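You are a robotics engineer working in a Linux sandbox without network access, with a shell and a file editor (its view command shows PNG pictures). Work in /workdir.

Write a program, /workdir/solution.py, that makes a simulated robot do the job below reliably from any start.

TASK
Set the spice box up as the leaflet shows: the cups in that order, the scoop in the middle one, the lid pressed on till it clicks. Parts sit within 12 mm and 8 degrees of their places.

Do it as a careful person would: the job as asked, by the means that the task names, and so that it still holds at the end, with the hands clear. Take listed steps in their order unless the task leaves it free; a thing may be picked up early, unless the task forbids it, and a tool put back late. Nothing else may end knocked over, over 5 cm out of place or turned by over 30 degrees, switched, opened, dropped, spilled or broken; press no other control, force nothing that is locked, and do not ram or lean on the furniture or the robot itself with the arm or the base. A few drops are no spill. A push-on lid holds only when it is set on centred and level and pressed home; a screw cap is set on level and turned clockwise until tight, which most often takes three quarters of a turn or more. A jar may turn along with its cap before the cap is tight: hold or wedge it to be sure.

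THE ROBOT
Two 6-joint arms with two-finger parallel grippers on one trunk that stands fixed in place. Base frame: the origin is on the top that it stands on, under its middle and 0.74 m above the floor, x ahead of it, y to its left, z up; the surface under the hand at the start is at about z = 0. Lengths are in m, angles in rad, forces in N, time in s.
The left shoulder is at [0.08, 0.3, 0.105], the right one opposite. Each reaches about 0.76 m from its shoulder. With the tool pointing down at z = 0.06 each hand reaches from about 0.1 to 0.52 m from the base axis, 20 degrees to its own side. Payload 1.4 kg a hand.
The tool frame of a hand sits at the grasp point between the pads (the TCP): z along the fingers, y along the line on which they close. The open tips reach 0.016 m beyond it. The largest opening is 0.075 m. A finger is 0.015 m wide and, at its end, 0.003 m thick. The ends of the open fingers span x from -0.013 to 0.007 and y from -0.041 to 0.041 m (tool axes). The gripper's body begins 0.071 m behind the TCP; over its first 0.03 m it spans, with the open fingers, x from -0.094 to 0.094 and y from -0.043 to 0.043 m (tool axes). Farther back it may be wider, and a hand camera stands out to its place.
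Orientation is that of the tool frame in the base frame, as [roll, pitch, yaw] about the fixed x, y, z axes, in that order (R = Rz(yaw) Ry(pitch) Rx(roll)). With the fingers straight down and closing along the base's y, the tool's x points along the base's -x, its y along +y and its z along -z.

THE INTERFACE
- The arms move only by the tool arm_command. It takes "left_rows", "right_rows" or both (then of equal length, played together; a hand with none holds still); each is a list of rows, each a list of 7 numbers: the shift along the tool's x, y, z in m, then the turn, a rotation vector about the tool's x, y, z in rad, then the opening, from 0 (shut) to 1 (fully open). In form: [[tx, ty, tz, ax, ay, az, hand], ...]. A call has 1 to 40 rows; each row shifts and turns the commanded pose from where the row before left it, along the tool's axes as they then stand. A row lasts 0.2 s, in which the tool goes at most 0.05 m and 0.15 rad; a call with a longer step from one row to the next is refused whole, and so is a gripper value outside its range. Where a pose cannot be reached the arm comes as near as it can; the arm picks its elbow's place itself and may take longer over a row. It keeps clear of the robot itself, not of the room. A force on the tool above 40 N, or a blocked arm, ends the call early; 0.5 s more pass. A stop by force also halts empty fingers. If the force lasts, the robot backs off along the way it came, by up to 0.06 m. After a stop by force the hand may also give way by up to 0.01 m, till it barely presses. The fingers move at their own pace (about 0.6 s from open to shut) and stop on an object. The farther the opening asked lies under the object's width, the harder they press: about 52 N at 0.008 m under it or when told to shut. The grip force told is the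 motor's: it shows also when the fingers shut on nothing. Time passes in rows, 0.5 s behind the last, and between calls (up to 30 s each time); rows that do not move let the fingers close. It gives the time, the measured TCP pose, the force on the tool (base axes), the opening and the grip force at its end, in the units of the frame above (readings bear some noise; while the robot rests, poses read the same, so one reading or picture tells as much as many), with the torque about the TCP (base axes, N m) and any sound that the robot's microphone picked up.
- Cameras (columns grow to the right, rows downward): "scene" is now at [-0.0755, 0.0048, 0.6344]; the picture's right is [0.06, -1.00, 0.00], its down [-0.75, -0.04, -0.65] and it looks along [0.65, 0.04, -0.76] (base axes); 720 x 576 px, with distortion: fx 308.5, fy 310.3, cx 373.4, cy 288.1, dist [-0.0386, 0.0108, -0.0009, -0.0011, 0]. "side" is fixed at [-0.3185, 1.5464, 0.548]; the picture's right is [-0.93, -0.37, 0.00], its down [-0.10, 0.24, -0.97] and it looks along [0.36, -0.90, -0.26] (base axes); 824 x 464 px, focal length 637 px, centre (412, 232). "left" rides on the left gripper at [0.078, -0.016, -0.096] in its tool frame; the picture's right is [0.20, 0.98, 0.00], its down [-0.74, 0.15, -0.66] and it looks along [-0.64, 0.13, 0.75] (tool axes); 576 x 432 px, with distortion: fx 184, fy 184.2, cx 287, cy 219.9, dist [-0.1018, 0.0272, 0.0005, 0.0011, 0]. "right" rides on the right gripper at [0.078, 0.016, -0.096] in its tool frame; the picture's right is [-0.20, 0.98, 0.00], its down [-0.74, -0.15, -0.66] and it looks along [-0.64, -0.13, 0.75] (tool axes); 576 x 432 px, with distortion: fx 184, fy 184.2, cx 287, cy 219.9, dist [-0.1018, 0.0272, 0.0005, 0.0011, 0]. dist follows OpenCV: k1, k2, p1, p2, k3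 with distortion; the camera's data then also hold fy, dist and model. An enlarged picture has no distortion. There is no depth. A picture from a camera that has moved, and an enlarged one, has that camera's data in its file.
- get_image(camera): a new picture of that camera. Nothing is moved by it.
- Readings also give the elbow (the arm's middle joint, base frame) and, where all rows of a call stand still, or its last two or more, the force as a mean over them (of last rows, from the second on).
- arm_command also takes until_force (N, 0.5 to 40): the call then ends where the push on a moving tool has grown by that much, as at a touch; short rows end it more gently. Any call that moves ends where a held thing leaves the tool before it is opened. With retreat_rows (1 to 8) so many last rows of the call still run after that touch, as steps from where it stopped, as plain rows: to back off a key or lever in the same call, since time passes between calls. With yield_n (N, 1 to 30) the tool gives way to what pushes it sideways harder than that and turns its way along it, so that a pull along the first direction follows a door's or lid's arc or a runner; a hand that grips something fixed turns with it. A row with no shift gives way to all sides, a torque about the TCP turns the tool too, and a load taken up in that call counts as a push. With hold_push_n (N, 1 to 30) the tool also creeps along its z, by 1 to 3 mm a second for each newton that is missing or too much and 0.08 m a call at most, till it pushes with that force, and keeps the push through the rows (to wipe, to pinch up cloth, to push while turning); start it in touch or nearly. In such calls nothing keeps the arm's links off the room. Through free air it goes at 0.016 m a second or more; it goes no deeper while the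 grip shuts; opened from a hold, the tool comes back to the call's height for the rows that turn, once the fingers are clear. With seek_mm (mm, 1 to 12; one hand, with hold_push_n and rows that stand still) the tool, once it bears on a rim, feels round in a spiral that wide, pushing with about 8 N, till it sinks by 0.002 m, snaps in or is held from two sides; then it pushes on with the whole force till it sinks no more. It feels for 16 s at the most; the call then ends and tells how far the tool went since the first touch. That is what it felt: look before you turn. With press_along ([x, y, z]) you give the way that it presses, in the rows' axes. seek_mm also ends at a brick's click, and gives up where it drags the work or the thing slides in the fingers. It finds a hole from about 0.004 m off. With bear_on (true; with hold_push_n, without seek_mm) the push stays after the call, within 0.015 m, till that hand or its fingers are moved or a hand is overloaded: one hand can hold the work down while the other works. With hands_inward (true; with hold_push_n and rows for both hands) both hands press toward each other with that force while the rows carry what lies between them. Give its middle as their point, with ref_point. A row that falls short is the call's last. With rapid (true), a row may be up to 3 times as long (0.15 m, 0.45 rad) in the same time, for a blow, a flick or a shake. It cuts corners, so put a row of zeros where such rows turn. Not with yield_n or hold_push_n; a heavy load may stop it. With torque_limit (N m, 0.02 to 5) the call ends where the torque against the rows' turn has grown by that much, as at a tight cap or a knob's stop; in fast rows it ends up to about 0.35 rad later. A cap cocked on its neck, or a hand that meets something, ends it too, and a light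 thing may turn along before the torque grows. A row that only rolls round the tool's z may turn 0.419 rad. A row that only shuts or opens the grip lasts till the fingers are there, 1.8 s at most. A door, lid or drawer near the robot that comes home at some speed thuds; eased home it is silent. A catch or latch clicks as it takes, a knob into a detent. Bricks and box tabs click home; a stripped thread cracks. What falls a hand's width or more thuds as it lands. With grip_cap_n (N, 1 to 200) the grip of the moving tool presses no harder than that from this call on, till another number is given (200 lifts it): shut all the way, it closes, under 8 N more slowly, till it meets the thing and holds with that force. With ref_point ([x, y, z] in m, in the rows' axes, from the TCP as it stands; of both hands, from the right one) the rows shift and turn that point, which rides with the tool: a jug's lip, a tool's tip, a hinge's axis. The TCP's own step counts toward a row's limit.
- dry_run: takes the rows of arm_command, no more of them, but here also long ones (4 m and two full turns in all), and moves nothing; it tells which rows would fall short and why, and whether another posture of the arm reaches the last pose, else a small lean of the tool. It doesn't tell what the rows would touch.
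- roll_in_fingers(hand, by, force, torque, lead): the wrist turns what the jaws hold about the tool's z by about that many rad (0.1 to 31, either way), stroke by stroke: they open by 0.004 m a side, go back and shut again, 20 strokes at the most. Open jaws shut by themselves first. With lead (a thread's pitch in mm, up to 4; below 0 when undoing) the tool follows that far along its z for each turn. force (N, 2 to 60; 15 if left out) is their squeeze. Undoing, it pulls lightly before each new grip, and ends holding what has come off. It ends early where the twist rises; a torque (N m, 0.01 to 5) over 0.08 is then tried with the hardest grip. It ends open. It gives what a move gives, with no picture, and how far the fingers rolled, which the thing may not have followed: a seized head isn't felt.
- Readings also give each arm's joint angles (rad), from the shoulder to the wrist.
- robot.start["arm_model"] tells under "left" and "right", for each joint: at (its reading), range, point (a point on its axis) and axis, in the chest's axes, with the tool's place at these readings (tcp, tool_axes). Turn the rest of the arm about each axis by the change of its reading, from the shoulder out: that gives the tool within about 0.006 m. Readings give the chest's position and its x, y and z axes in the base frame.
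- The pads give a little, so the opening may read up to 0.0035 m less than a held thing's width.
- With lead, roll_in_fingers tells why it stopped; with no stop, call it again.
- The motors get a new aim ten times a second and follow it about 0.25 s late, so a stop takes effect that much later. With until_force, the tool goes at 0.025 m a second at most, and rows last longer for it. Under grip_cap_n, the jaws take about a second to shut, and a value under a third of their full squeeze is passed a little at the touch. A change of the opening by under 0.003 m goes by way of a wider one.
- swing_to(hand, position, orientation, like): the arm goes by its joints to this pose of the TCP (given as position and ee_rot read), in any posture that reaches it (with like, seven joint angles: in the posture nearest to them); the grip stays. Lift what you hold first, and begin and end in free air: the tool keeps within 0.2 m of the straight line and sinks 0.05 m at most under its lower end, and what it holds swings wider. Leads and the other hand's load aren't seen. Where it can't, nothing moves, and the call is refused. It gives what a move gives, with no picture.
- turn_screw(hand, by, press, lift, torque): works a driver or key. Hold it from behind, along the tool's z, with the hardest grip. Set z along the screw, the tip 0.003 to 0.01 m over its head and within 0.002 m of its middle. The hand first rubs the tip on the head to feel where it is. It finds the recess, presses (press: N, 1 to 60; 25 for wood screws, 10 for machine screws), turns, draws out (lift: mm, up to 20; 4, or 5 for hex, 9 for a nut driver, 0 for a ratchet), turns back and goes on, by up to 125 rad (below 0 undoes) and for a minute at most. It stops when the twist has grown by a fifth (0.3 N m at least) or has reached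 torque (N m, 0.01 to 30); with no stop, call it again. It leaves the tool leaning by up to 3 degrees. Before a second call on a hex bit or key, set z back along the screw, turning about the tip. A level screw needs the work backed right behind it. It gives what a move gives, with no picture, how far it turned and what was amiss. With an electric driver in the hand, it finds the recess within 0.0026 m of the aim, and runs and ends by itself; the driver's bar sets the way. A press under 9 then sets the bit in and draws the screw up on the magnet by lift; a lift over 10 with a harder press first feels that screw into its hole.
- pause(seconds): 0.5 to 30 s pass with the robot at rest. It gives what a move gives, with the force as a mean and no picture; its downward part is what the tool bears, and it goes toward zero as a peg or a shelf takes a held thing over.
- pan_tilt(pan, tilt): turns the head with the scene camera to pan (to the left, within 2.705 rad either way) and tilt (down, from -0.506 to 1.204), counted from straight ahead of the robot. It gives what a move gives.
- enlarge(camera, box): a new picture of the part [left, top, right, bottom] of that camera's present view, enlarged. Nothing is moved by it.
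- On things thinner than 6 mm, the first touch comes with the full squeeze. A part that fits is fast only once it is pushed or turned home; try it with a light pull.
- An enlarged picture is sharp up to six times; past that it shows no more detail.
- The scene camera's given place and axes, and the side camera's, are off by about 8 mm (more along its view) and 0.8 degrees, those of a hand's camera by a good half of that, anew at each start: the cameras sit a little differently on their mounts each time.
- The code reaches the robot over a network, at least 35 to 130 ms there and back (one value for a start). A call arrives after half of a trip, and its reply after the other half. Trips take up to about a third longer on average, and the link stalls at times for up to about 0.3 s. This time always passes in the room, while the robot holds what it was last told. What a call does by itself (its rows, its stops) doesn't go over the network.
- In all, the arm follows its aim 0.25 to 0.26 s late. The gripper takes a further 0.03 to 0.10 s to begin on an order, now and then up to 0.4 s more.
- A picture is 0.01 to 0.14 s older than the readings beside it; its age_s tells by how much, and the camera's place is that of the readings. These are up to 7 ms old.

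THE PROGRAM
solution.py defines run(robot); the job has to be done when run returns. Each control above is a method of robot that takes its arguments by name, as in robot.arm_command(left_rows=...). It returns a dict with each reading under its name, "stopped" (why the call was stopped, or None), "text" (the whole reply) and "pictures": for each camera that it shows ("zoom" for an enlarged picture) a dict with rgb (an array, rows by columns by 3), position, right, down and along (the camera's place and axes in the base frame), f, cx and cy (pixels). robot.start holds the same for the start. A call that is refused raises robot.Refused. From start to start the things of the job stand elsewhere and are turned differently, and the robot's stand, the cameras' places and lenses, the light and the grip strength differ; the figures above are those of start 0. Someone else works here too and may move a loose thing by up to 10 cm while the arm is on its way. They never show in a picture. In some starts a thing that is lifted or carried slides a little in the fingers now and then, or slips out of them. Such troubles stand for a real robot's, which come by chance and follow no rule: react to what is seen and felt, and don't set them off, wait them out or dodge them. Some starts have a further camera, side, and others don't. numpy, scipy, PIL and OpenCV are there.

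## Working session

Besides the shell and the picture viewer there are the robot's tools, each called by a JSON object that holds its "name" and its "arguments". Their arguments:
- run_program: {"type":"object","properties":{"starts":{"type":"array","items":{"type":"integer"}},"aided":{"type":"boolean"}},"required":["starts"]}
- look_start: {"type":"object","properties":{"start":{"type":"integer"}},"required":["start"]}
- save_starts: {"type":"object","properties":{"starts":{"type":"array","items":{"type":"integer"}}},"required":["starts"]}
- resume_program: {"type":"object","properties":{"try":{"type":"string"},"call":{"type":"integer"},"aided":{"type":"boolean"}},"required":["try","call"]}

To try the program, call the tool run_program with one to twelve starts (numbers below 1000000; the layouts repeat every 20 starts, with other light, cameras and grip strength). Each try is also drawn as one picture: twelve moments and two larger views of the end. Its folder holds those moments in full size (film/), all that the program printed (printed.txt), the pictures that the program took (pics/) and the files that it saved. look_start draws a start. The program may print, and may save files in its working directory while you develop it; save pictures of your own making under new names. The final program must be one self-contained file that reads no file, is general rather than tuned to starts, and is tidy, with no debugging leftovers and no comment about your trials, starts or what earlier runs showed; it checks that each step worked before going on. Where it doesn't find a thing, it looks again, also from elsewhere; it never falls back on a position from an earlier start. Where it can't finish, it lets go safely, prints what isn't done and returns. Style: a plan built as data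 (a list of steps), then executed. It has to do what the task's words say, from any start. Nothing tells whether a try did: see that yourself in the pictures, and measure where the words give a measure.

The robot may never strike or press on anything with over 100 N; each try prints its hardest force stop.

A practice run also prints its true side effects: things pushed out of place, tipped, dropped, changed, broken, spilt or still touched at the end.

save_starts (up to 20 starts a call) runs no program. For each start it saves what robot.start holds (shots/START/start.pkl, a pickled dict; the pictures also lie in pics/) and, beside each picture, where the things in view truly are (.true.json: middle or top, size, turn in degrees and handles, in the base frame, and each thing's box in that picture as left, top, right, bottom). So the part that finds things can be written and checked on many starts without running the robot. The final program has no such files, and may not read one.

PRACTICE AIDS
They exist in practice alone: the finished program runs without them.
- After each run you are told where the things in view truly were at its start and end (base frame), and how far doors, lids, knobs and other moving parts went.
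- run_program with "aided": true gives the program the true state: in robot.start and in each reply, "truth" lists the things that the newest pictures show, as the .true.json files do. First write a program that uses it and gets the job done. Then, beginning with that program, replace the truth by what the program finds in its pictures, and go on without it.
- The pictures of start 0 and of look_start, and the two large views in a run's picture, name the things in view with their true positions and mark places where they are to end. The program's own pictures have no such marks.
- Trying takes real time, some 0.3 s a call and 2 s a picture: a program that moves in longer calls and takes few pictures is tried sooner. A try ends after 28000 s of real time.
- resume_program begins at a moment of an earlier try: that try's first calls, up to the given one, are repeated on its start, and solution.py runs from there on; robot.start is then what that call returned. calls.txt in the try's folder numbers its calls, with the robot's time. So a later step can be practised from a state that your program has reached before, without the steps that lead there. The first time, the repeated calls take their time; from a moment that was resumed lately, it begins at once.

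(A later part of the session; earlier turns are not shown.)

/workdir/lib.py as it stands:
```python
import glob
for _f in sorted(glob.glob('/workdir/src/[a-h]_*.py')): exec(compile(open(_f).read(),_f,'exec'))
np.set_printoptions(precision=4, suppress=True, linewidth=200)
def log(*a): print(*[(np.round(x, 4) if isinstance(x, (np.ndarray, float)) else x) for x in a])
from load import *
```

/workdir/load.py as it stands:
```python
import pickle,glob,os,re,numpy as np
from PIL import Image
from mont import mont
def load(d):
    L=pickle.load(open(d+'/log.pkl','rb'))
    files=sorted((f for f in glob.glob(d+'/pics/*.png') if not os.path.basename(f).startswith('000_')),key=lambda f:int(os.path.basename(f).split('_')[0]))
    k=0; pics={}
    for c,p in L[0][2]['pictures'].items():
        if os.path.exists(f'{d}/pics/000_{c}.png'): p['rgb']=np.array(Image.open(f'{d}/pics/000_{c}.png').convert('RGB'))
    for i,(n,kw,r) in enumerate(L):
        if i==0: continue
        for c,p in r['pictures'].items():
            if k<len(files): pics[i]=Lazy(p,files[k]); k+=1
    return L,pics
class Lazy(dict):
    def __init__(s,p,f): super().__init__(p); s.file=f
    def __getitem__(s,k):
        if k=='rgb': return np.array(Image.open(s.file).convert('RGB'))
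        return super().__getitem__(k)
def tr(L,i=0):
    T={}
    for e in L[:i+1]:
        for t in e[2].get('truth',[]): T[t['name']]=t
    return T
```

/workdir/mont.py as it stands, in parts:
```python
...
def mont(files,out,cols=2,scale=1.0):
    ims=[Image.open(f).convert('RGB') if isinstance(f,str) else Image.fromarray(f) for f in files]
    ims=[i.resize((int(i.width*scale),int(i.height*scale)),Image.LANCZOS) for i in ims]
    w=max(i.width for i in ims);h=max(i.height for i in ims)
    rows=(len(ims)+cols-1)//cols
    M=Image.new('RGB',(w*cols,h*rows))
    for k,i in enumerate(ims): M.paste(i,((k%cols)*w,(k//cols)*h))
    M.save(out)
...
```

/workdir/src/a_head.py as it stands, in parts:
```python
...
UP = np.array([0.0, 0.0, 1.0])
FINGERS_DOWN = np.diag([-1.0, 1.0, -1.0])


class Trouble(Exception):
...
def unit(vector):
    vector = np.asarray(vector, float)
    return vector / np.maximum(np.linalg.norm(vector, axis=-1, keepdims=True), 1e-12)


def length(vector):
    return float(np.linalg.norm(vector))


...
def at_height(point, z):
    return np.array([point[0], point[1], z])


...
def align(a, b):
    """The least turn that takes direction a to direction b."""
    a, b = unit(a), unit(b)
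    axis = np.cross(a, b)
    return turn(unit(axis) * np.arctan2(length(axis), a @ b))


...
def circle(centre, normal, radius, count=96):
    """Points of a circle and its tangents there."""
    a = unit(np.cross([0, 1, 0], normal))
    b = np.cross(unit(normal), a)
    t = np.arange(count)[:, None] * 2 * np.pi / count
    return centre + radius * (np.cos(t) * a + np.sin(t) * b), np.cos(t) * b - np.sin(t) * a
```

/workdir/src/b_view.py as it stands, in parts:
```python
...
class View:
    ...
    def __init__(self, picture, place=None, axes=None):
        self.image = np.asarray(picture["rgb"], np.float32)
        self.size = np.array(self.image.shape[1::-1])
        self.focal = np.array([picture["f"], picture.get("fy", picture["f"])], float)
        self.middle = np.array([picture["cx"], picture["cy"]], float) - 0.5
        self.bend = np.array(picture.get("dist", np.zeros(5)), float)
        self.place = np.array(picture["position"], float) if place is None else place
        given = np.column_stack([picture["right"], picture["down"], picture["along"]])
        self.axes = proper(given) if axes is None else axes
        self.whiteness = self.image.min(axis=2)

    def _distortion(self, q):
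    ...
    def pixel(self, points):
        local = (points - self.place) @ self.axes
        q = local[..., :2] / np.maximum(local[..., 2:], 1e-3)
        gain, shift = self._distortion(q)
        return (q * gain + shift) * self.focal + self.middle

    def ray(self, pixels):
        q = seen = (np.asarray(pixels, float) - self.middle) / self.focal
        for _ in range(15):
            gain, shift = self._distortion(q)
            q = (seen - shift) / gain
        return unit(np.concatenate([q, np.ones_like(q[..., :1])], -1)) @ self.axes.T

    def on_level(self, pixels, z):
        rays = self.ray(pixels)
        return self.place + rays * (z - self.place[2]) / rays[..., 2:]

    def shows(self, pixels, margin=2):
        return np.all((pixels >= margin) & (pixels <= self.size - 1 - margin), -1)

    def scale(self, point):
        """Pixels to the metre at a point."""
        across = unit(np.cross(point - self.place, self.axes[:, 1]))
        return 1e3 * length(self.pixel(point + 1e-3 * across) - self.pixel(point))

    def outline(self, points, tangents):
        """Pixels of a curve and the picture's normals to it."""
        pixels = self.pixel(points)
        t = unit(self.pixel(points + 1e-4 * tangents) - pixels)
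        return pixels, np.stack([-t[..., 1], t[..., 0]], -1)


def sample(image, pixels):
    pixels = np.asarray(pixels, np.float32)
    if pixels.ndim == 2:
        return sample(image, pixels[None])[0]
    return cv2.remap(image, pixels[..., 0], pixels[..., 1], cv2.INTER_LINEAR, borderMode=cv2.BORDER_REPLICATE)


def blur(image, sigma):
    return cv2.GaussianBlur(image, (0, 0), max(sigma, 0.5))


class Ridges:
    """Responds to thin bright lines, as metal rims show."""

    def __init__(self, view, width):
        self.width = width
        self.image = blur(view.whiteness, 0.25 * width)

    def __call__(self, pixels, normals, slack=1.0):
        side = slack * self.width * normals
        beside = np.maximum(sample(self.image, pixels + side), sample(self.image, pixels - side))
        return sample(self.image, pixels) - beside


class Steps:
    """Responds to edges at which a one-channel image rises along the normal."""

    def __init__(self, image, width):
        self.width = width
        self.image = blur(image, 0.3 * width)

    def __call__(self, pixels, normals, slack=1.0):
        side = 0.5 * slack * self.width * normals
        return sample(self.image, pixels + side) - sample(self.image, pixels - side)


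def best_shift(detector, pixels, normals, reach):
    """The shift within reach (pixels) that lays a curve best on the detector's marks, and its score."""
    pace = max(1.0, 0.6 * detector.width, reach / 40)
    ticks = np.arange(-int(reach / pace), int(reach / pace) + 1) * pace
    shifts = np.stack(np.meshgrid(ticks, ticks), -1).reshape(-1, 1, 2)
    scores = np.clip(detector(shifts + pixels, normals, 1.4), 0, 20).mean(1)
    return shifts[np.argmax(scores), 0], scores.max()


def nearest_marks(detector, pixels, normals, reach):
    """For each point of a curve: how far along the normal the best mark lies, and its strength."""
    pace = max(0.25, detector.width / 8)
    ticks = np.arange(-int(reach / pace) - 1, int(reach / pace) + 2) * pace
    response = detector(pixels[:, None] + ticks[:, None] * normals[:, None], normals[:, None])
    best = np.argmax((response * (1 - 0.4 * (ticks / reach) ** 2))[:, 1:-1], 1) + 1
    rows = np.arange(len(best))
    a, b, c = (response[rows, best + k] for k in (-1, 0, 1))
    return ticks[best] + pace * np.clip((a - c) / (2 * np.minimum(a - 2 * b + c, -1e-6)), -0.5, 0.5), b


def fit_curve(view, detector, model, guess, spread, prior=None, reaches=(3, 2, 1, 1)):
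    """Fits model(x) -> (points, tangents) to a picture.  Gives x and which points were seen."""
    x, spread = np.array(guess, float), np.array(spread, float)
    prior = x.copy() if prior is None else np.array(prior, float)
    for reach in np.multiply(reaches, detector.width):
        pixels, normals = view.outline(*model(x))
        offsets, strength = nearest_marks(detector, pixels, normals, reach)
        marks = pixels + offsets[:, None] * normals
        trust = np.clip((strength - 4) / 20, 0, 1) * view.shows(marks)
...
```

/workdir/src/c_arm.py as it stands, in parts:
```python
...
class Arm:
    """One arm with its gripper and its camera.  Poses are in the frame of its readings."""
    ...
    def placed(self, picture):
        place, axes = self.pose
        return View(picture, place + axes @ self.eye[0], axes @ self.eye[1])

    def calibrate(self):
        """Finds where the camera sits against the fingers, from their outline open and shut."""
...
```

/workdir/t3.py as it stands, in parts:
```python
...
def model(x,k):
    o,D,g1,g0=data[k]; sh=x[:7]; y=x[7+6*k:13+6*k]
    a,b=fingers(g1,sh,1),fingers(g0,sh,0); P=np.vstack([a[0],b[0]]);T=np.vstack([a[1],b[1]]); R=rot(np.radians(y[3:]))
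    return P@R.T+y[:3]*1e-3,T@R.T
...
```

View /workdir/pics/m.png

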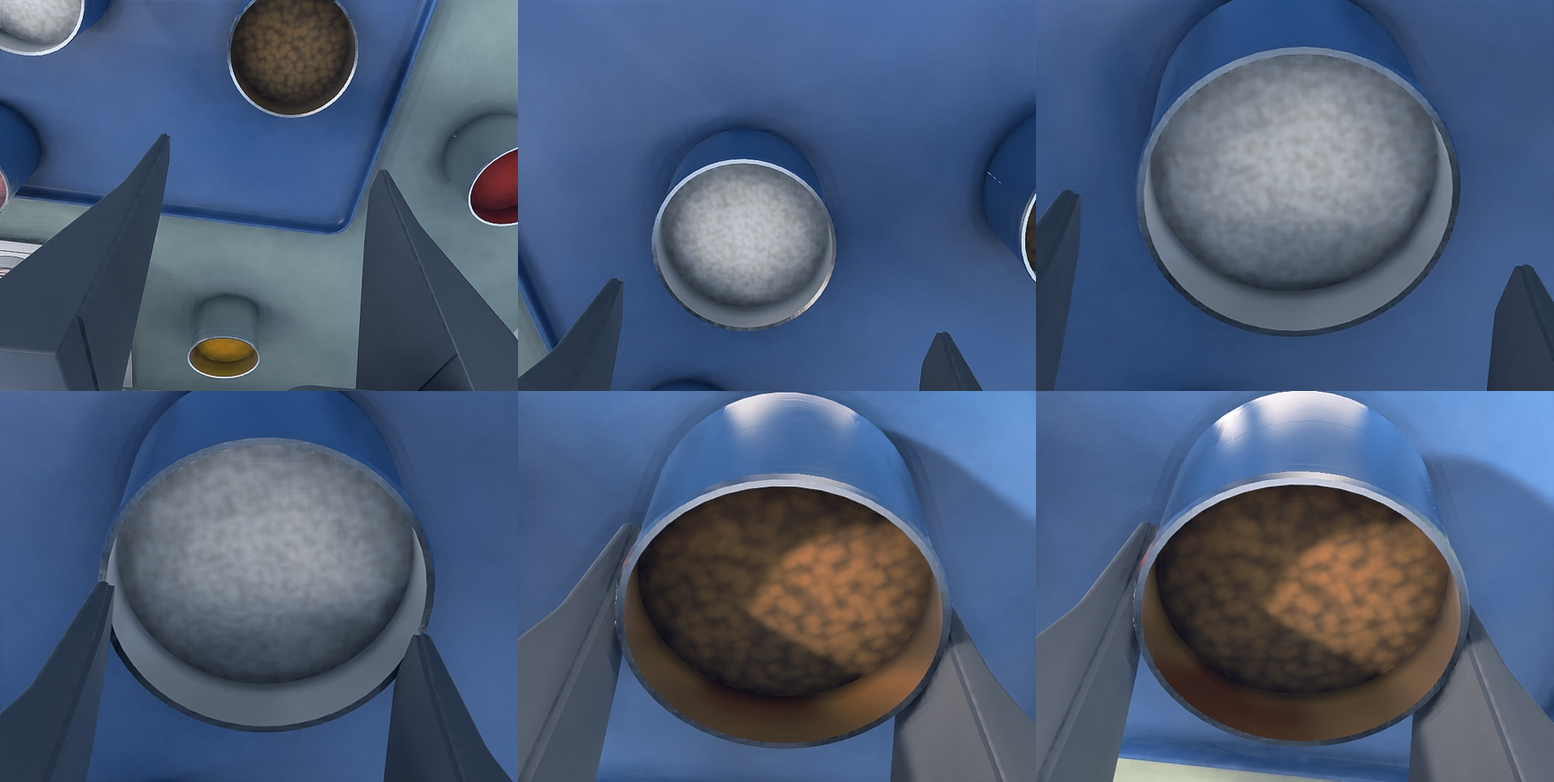

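```bash
cd /workdir
python3 - <<'E'
from lib import *
ims=[]
for s,k in ((0,37),(0,58),(1,75),(6,14),(6,57),(9,56),(9,96),(6,98)):
    L,p=load(f'runs/009_start{s}')
    k=min(p,key=lambda j:abs(j-k))
    im=p[k]['rgb']
    ims.append(np.ascontiguousarray(np.vstack([im[20:130,200:400],im[320:430,200:400]])))
mont(ims,'pics/m.png',4,2)
E
```

```text
(no output)
```

View /workdir/pics/m.png

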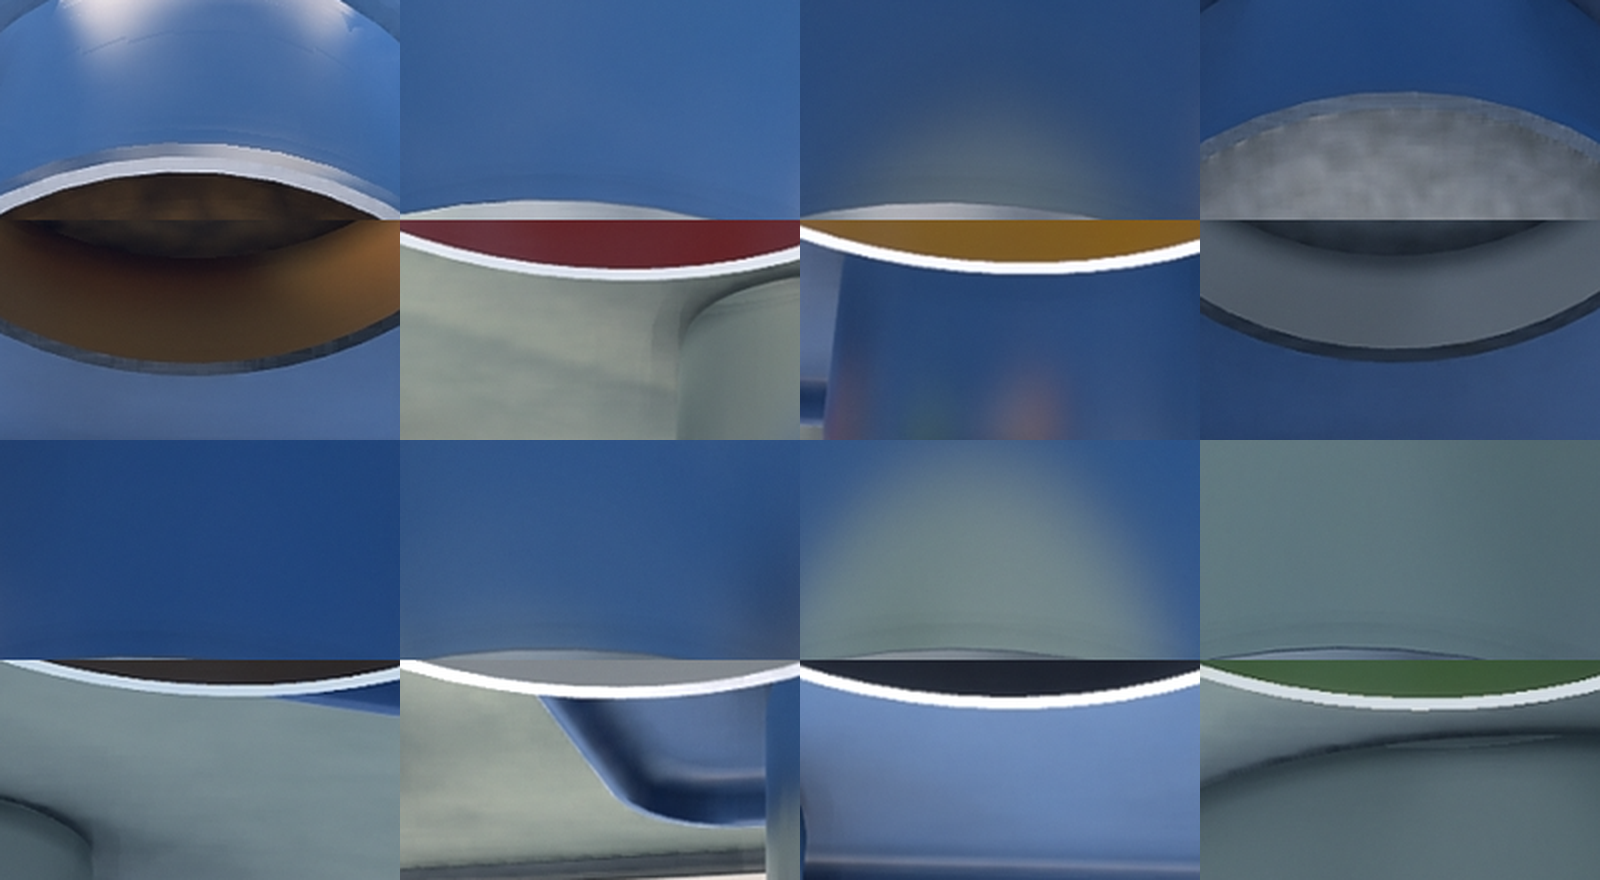

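```bash
cd /workdir && cp src/b_view.py b_view_old.py && python3 - <<'E'
s=open('/workdir/src/b_view.py').read()
head=s[:s.index('class Ridges:')]
head=head.replace('''        self.whiteness = self.image.min(axis=2)
''','')
body='''class Steps:
    """Responds to edges at which a one-channel image rises along the normal."""

    def __init__(self, image, width):
        self.width = width
        self.image = blur(image, 0.3 * width)

    def __call__(self, pixels, normals):
        side = 0.5 * self.width * normals
        return sample(self.image, pixels + side) - sample(self.image, pixels - side)


class Edges:
    """Responds to any change of colour along the normal."""

    def __init__(self, image, width):
        self.width = width
        image = blur(image, 0.25 * np.median(width))
        self.slopes = [cv2.Sobel(image, cv2.CV_32F, *order, scale=0.25) for order in ((1, 0), (0, 1))]

    def __call__(self, pixels, normals):
        normals = np.float32(normals)
        slope = sample(self.slopes[0], pixels) * normals[:, :1] + sample(self.slopes[1], pixels) * normals[:, 1:]
        return np.sqrt(np.einsum("...i,...i", slope, slope))


class Ridges:
    """Responds to thin bright lines, as metal rims show from afar."""

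    def __init__(self, image, width):
        self.width = np.maximum(width, 1.8)
        self.image = blur(image.min(axis=2), 0.25 * np.median(self.width))

    def __call__(self, pixels, normals):
        side = 1.2 * np.reshape(self.width, (-1, 1)) * normals
        beside = np.maximum(sample(self.image, pixels + side), sample(self.image, pixels - side))
        return sample(self.image, pixels) - beside


class Bands:
    """Responds to the innermost of narrow bands, bright or dark, as a mirroring rim shows from close by."""

    def __init__(self, image, width):
        self.width = np.maximum(width, 2.4)
        self.edges = Edges(image, 0.5 * self.width)

    def __call__(self, pixels, normals):
        side = 0.5 * self.width[:, None] * normals
        outer, middle, inner, within = (self.edges(pixels + k * side, normals) for k in (1, 0, -1, -3))
        return 1.5 * np.sqrt(outer * inner) - 1.5 * middle - within


def best_shift(detector, pixels, normals, reach):
    """The shift within reach (pixels) that lays a curve best on the detector's marks, and its score."""
    pace = max(1.0, 0.6 * np.median(detector.width), reach / 30)
    ticks = np.arange(-int(reach / pace), int(reach / pace) + 1) * pace
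    shifts = np.stack(np.meshgrid(ticks, ticks), -1).reshape(-1, 1, 2)
    scores = np.sqrt(np.clip(detector(shifts + pixels, normals), 0, 20)).mean(1)
    return shifts[np.argmax(scores), 0], scores.max()


def nearest_marks(detector, pixels, normals, reach):
    """For each point of a curve: how far along the normal the best mark lies, and its strength."""
    ticks = np.arange(-int(8 * reach) - 1, int(8 * reach) + 2)[:, None] / 8
    response = detector(pixels + (ticks * detector.width)[..., None] * normals, normals)
    best = np.argmax((response * (1 - 0.5 * (ticks / reach) ** 2))[1:-1], 0) + 1
    a, b, c = (response[best + k, np.arange(len(best))] for k in (-1, 0, 1))
    return (ticks[best, 0] + np.clip((a - c) / (2 * np.minimum(a - 2 * b + c, -1e-6)), -0.5, 0.5) / 8) * detector.width, b


def fit_curve(view, detector, model, guess, spread, prior=None, reaches=(3, 2, 1, 1), faint=4.0):
    """Fits model(x) -> (points, tangents) to a picture.  Gives x and which points were seen."""
    x, spread = np.array(guess, float), np.array(spread, float)
    prior = x.copy() if prior is None else np.array(prior, float)
    for reach in reaches:
        pixels, normals = view.outline(*model(x))
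        offsets, strength = nearest_marks(detector, pixels, normals, reach)
        marks = pixels + offsets[:, None] * normals
        trust = np.clip((strength / faint - 1) / 4, 0, 1) * view.shows(marks)
        slopes = np.stack([((view.pixel(model(x + 1e-3 * d)[0]) - pixels) * normals).sum(1) * 1e3
                           for d in np.diag(spread)], 1)
        for stage in range(7):
            miss = ((marks - view.pixel(model(x)[0])) * normals).sum(1)
            cut = max(reach * (0.9 - 0.1 * stage), 0.4) * detector.width
            weights = trust * np.maximum(1 - (miss / cut) ** 2, 0) ** 2 * 4 / cut ** 2
            normal = slopes.T @ (slopes * weights[:, None]) + np.eye(len(x))
            x = x + spread * np.linalg.solve(normal, slopes.T @ (weights * miss) - (x - prior) / spread)
    return x, (trust > 0.1) & (np.abs(miss) < np.maximum(0.25 * detector.width, 0.7))


class Ring:
    """A rim as measured: its centre, its normal and the share of it that was seen."""

    def __init__(self, centre, normal=UP, seen=0.0):
        self.centre, self.normal, self.seen = np.array(centre, float), unit(normal), seen


def rim_widths(view, ring, radius, count=96):
    """How wide a rim shows at each of its points (pixels)."""
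    points, tangents = circle(ring.centre, ring.normal, radius, count)
    pixels, normals = view.outline(points, tangents)
    outer = view.pixel(circle(ring.centre, ring.normal, radius + RIM_WIDTH, count)[0])
    return np.clip(np.abs(((outer - pixels) * normals).sum(1)), 0, 16)


def find_ring(view, guess, radius, search, slant=0.07, depth=0.015, kind=Bands):
    """Looks for a rim within search (m) across and depth (m) along the line of sight, and slant (rad) of its normal."""
    frame, sight = align(UP, guess.normal), guess.centre - view.place
    widths = rim_widths(view, guess, radius)
    rough = Ridges(view.image, widths[::2]) if kind is Ridges else Edges(view.image, 2 * np.median(widths))
    slants = (-slant, 0, slant) if slant * radius > 0.003 else (0,)
    steps = int(round(depth / length(sight) * radius / 0.0013))
    trials = []
    for far, a, b in itertools.product(np.arange(-steps, steps + 1) * depth / max(steps, 1), slants, slants):
        centre = guess.centre + far * unit(sight)
        curve = view.outline(*circle(centre, frame @ [a, b, 1], radius, 48))
        shift, score = best_shift(rough, *curve, search * view.scale(guess.centre))
        trials.append((score, np.r_[view.place + view.ray(view.pixel(centre) + shift) * (length(sight) + far), a, b]))
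    rings, detector = [], kind(view.image, widths)
    for _, start in sorted(trials, key=lambda t: -t[0])[:4]:
        x, seen = fit_curve(view, detector, lambda x: circle(x[:3], frame @ [x[3], x[4], 1], radius),
                            start, [0.02] * 3 + [slant] * 2, prior=np.r_[start[:3], 0, 0])
        rings.append(Ring(x[:3], frame @ [x[3], x[4], 1], seen.mean()))
    return max(rings, key=lambda ring: ring.seen)
'''
head=head.replace('''        t = unit(self.pixel(points + 1e-4 * tangents) - pixels)
''','''        t = unit(self.pixel(points + 1e-4 * tangents) - pixels)
''')
open('/workdir/src/b_view.py','w').write(head+body)
s=open('/workdir/src/a_head.py').read()
s=s.replace("FINGERS_DOWN = np.diag([-1.0, 1.0, -1.0])\n","FINGERS_DOWN = np.diag([-1.0, 1.0, -1.0])\nRIM_WIDTH = 0.0015\n")
open('/workdir/src/a_head.py','w').write(s)
E
cat > t5.py <<'E'
from lib import *
import time,sys
TIP = np.array([0.001, 0, 0.016])
class Fake:
    def __init__(s,L,p): s.start=L[0][2]; s.L=L; s.p=p; s.i=0
    def __getattr__(s,n):
        def f(**k):
            s.i+=1; r=dict(s.L[s.i][2]); assert s.L[s.i][0]==n
            if s.i in s.p: r['pictures']={c:s.p[s.i] for c in r['pictures']}
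            return r
        return f
if __name__=='__main__':
  for st in (0,1,6,9):
    L,p=load(f'runs/009_start{st}')
    a=Arm(Fake(L,p),'left'); a.calibrate()
    out=[]
    for k in sorted(p)[2:]:
        a.reading=L[k][2]
        v=a.placed(p[k]); T=tr(L,k)
        c=v.on_level(v.size/2,0.05)
        P,R=a.pose
        cups=[at_height(t['centre'],t['foot_top_z'][1]) for n,t in T.items() if n.endswith('cup')]
        tc=min(cups,key=lambda q:length(q-P))
        t0=time.time()
        r=find_ring(v,Ring(tc),0.02725,0.028)
        o=v.outline(*circle(r.centre,r.normal,0.02725))
        out.append("%3d %.2f in-hand %s n %s"%(k,r.seen,np.round((R.T@(r.centre-P)-TIP)*1000,1),np.round(np.degrees((R.T@r.normal)[:2]),1)))
    print(st,round(time.time()-t0,2),((o[0]-v.pixel(r.centre))*o[1]).sum(1).mean())
    n=(len(out)+1)//2
    for x,y in zip(out[:n],out[n:]+['']): print(x.ljust(62),y)
E
python3 t5.py
```

```text
calibrate left [ 6.7177 -2.7801 -3.4558  0.6134 -5.4048  0.9877] 0.7596Traceback (most recent call last):
  File "/workdir/t5.py", line 19, in <module>
    v=a.placed(p[k]); T=tr(L,k)
  File "/workdir/src/c_arm.py", line 187, in placed
    place, axes = self.pose
                  ^^^^^^^^^
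  File "/workdir/src/c_arm.py", line 88, in pose
    place, axes = self.read_pose
                  ^^^^^^^^^^^^^^
  File "/workdir/src/c_arm.py", line 82, in read_pose
    angles = self.reading[self.side + "_ee_rot"]
             ~~~~~~~~~~~~^^^^^^^^^^^^^^^^^^^^^^^
KeyError: 'left_ee_rot'
```

```bash
cd /workdir && sed -i 's/np.maximum(0.25 \* detector.width, 0.7)/np.maximum(0.25 * detector.width, 1.0)/' src/b_view.py && sed -i "s/        a.reading=L\[k\]\[2\]/        a.reading=[e[2] for e in L[:k] if 'left_ee_rot' in e[2]][-1]/" t5.py && python3 t5.py
```

```text
calibrate left [ 6.7177 -2.7801 -3.4558  0.6134 -5.4048  0.9877] 0.9231
0 0.07 146.23507982629937
  6 0.99 in-hand [-3.2  0.2 47.4] n [1.3 0.3]                   58 0.92 in-hand [ -4.4   0.4 -13.8] n [-19.   0.]
  9 0.99 in-hand [-0.8 -1.3  8.5] n [-0.3 -0.2]                 60 0.93 in-hand [ -4.4   0.4 -13.8] n [-19.    0.1]
 14 0.91 in-hand [ 1.5 -0.1  6.1] n [-0.4 -0.8]                 62 0.93 in-hand [ -4.4   0.4 -13.8] n [-19.    0.1]
 16 0.90 in-hand [ 1.5 -0.1  5.4] n [-0.3 -0.8]                 64 0.92 in-hand [ -4.4   0.4 -13.8] n [-19.  -0.]
 18 0.88 in-hand [ 1.2 -0.1  3.6] n [-0.3 -0.8]                 69 1.00 in-hand [ 7.8  5.6 42.5] n [-19.4  -1.1]
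 20 0.85 in-hand [ 1.2 -0.1  3.2] n [-0.3 -0.1]                 72 0.85 in-hand [5.2 2.3 9. ] n [-18.9  -1. ]
 22 0.88 in-hand [ 1.2 -0.1  3.1] n [-0.5 -0.1]                 77 0.94 in-hand [ -3.2   0.3 -10.3] n [-18.9   0.3]
 24 0.86 in-hand [ 1.2 -0.1  3.2] n [-0.6 -0. ]                 79 0.93 in-hand [ -3.2   0.3 -10.2] n [-18.9   0.2]
 26 0.88 in-hand [ 1.2 -0.1  3.2] n [-0.8 -0. ]                 81 0.94 in-hand [ -3.2   0.3 -10.3] n [-18.9   0.2]
 28 0.88 in-hand [ 1.2 -0.1  3.2] n [-1.4 -0. ]                 83 0.94 in-hand [ -3.2   0.3 -10.3] n [-18.9   0.2]
 35 0.95 in-hand [  1.2   0.4 -19.1] n [-0.2 -1. ]              85 0.94 in-hand [ -3.2   0.3 -10.3] n [-18.9   0.2]
 37 0.96 in-hand [  1.3   0.4 -19.1] n [-0.2 -1. ]              90 1.00 in-hand [11.3 -5.3 42.2] n [-19.7   1.8]
 39 0.98 in-hand [  1.3   0.4 -19.2] n [-0.3 -0.9]              93 0.86 in-hand [2.6 0.3 8.3] n [-18.5  -0. ]
 41 1.00 in-hand [  1.3   0.4 -19.1] n [-0.1 -0.9]              97 0.92 in-hand [-2.3  0.3 -9.6] n [-19.3  -0.2]
 43 0.97 in-hand [  1.3   0.4 -19.1] n [-0.2 -1. ]              99 0.93 in-hand [-2.4  0.4 -9.6] n [-19.3  -0.1]
 48 1.00 in-hand [11.9 -1.2 42.8] n [-19.4  -0.2]              101 0.91 in-hand [-2.4  0.4 -9.5] n [-19.2  -0.1]
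 51 0.88 in-hand [ 3.2 -1.7  8.9] n [-19.1  -0.2]              103 0.90 in-hand [-2.4  0.4 -9.5] n [-19.2  -0.1]
 56 0.91 in-hand [ -4.4   0.4 -13.8] n [-19.  -0.]             105 0.92 in-hand [-2.4  0.3 -9.6] n [-19.2  -0.1]
calibrate left [  1.8799  -0.6275  -3.6377   0.887  -11.3576   5.0189] 0.9327
1 0.07 141.6975519632059
  6 0.98 in-hand [-1.9 -2.9 49.7] n [0.7 1.1]                   55 0.88 in-hand [ -3.5   0.4 -13.8] n [-19.3  -0. ]
  9 0.99 in-hand [-0.5 -2.2  9.3] n [0.5 1.1]                   57 0.90 in-hand [ -3.5   0.4 -13.7] n [-19.3  -0.1]
 13 0.89 in-hand [0.6 0.3 5.8] n [0.4 0.3]                      59 0.90 in-hand [ -3.5   0.4 -13.7] n [-19.2  -0. ]
 15 0.86 in-hand [1.1 0.8 4.4] n [0.1 0.1]                      61 0.89 in-hand [ -3.5   0.4 -13.8] n [-19.3  -0. ]
 17 0.85 in-hand [1.1 0.8 3.9] n [0.1 0.1]                      66 0.98 in-hand [16.4 -1.1 44.4] n [-20.2  -0. ]
 19 0.85 in-hand [1.1 0.8 3.9] n [0.  0.1]                      69 0.88 in-hand [2.9 1.  8.9] n [-19.   -0.3]
 21 0.86 in-hand [1.1 0.8 3.9] n [-0.2  0. ]                    73 0.90 in-hand [ -2.    0.4 -10.3] n [-19.3   0.2]
 23 0.84 in-hand [1.  0.8 4. ] n [-0.2  0. ]                    75 0.91 in-hand [ -2.    0.4 -10.3] n [-19.3   0.2]
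 25 0.85 in-hand [1.  0.8 4. ] n [-0.1  0. ]                    77 0.90 in-hand [ -2.1   0.4 -10.3] n [-19.3   0.1]
 27 0.85 in-hand [1.1 0.8 4. ] n [-0.2  0. ]                    79 0.91 in-hand [ -2.1   0.4 -10.3] n [-19.3   0.2]
 33 0.96 in-hand [  1.    0.5 -18.6] n [ 0.7 -0.6]              81 0.90 in-hand [ -2.1   0.4 -10.3] n [-19.3   0.2]
 35 0.99 in-hand [  1.1   0.5 -18.6] n [ 0.7 -0.6]              86 1.00 in-hand [13.9 -1.5 44.8] n [-20.2   0.3]
 37 0.98 in-hand [  1.1   0.5 -18.6] n [ 0.7 -0.7]              89 0.86 in-hand [ 3.2 -0.1  9.4] n [-18.7   0.1]
 39 1.00 in-hand [  1.1   0.5 -18.6] n [ 0.7 -0.6]              93 0.90 in-hand [ -3.5   0.5 -10.6] n [-18.5   0.1]
 41 0.99 in-hand [  1.1   0.5 -18.6] n [ 0.7 -0.6]              95 0.89 in-hand [ -3.5   0.6 -10.5] n [-18.5   0.4]
 46 1.00 in-hand [ 9.7 -0.1 44.8] n [-18.    0.2]               97 0.86 in-hand [ -3.4   0.5 -10.6] n [-18.6   0.2]
 49 0.86 in-hand [ 4.1 -0.   9.5] n [-18.6  -0.1]               99 0.89 in-hand [ -3.5   0.5 -10.5] n [-18.5   0.3]
 53 0.91 in-hand [ -3.4   0.4 -13.8] n [-19.3  -0. ]           101 0.89 in-hand [ -3.5   0.5 -10.5] n [-18.5   0.2]
calibrate left [ -5.2048   0.9311  -1.9333  -3.3981 -16.5787 -11.726 ] 0.9808
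6 0.08 139.83788431948003
  6 0.96 in-hand [-9.1 -9.7 48. ] n [5.7 1.4]                   57 0.81 in-hand [ -3.9   0.2 -13.3] n [-19.5  -0.3]
  9 0.96 in-hand [ 4.4 -0.8  8.3] n [5.1 3. ]                   59 0.85 in-hand [ -4.    0.2 -13.2] n [-19.5  -0.3]
 14 0.66 in-hand [4.5 0.1 3.9] n [3.8 0.3]                      61 0.88 in-hand [ -4.    0.2 -13.3] n [-19.5  -0.3]
 16 0.62 in-hand [4.5 0.1 3.8] n [3.7 0.3]                      63 0.83 in-hand [ -3.9   0.2 -13.3] n [-19.5  -0.3]
 18 0.69 in-hand [4.5 0.1 3.9] n [3.6 0.2]                      68 1.00 in-hand [ 2.8  8.7 30.6] n [-18.7  -1.1]
 20 0.67 in-hand [4.5 0.1 3.9] n [3.5 0.1]                      71 0.89 in-hand [3.  3.  8.4] n [-18.5  -1. ]
 22 0.64 in-hand [4.5 0.1 3.8] n [3.1 0.2]                      75 0.92 in-hand [ -3.6   0.2 -10.5] n [-19.   -0.1]
 24 0.69 in-hand [4.5 0.1 3.7] n [3.  0.2]                      77 0.92 in-hand [ -3.6   0.2 -10.4] n [-19.   -0.1]
 26 0.66 in-hand [4.5 0.1 3.8] n [3.4 0.2]                      79 0.92 in-hand [ -3.6   0.2 -10.4] n [-19.  -0.]
 28 0.69 in-hand [4.4 0.1 3.9] n [3.4 0.1]                      81 0.93 in-hand [ -3.6   0.2 -10.4] n [-19.   -0.1]
 35 0.96 in-hand [  8.6   0.2 -26.8] n [4.4 0.2]                83 0.93 in-hand [ -3.6   0.2 -10.4] n [-19.   -0.1]
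 37 0.98 in-hand [  8.6   0.2 -26.8] n [4.5 0.2]                88 0.85 in-hand [ -6.  -26.7  35.1] n [-15.1   6.5]
 39 0.97 in-hand [  8.6   0.2 -26.8] n [4.5 0.2]                91 0.90 in-hand [ 1.  -0.4  8.6] n [-18.4   1.4]
 41 0.97 in-hand [  8.6   0.2 -26.8] n [4.5 0.2]                95 0.90 in-hand [-4.4  0.3 -9. ] n [-18.9   0.5]
 43 0.98 in-hand [  8.6   0.2 -26.8] n [4.5 0.2]                97 0.91 in-hand [-4.2  0.2 -9.2] n [-19.    0.4]
 48 1.00 in-hand [ 1.1 -0.8 33.6] n [-13.4   0.6]               99 0.91 in-hand [-4.1  0.2 -9.3] n [-19.    0.3]
 51 0.91 in-hand [1.4 0.3 5. ] n [-18.4  -0.1]                 101 0.92 in-hand [-4.1  0.1 -9.3] n [-19.    0.3]
 55 0.86 in-hand [ -4.1   0.2 -13.2] n [-19.4  -0.3]           103 0.89 in-hand [-4.3  0.3 -9. ] n [-18.9   0.5]
calibrate left [-0.5199  6.5963 -1.0452 -4.5372 -6.2218 -6.1789] 0.8942
9 0.07 138.63707256319614
  6 0.97 in-hand [-1.1  4.7 48.4] n [ 0.5 -2.3]                 56 0.93 in-hand [ -3.2   0.5 -14.3] n [-18.8  -0.2]
  9 1.00 in-hand [-1.1  0.5  9.9] n [-0.5 -1.2]                 58 0.92 in-hand [ -3.2   0.5 -14.3] n [-18.8  -0.2]
 13 0.92 in-hand [-0.5 -0.6  6. ] n [-0.3 -0.5]                 60 0.93 in-hand [ -3.2   0.6 -14.3] n [-18.8  -0.2]
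 15 0.88 in-hand [-0.3 -0.6  4.1] n [-0.5 -0.5]                 62 0.92 in-hand [ -3.2   0.5 -14.3] n [-18.8  -0.2]
 17 0.86 in-hand [-0.3 -0.6  3.8] n [-0.5  0.1]                 67 1.00 in-hand [14.6 -1.8 46.1] n [-20.3  -0.8]
 19 0.89 in-hand [-0.2 -0.6  3.7] n [-0.6  0.1]                 70 0.88 in-hand [2.7 0.4 7.4] n [-18.8  -0.1]
 21 0.86 in-hand [-0.2 -0.6  3.7] n [-0.6  0.1]                 74 0.92 in-hand [-2.1  0.4 -9.6] n [-19.2  -0. ]
 23 0.88 in-hand [-0.3 -0.6  3.8] n [-0.6  0.1]                 76 0.93 in-hand [-2.1  0.4 -9.5] n [-19.1  -0. ]
 25 0.88 in-hand [-0.3 -0.7  3.7] n [-0.8  0.1]                 78 0.91 in-hand [-2.2  0.4 -9.5] n [-19.1  -0. ]
 27 0.86 in-hand [-0.2 -0.7  3.6] n [-1.1  0.1]                 80 0.92 in-hand [-2.1  0.4 -9.5] n [-19.2  -0.1]
 33 0.96 in-hand [ -0.2   0.6 -18.6] n [-0.1 -0.6]              82 0.92 in-hand [-2.2  0.5 -9.5] n [-19.1   0.1]
 35 0.95 in-hand [ -0.3   0.6 -18.5] n [ 0.1 -0.6]              87 1.00 in-hand [13.2 -1.1 45.2] n [-19.7   0.4]
 37 0.95 in-hand [ -0.3   0.6 -18.5] n [ 0.1 -0.6]              90 0.97 in-hand [ 2.4 -0.4  8.9] n [-19.9   0.2]
 39 0.94 in-hand [ -0.2   0.6 -18.6] n [-0.  -0.6]              94 0.90 in-hand [ -2.8   0.5 -10.2] n [-19.   0.]
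 41 0.96 in-hand [ -0.3   0.6 -18.5] n [ 0.1 -0.6]              96 0.91 in-hand [ -2.8   0.6 -10.2] n [-19.    0.1]
 46 0.98 in-hand [ 7.3 -0.2 45.9] n [-17.8   0. ]               98 0.90 in-hand [ -2.8   0.5 -10.2] n [-19.    0.1]
 49 0.85 in-hand [ 2.9 -1.2  6.3] n [-18.6   0.2]              100 0.90 in-hand [ -2.8   0.5 -10.2] n [-19.    0.1]
 54 0.92 in-hand [ -3.2   0.5 -14.3] n [-18.8  -0.2]           102 0.90 in-hand [ -2.8   0.5 -10.2] n [-19.    0.1]
```

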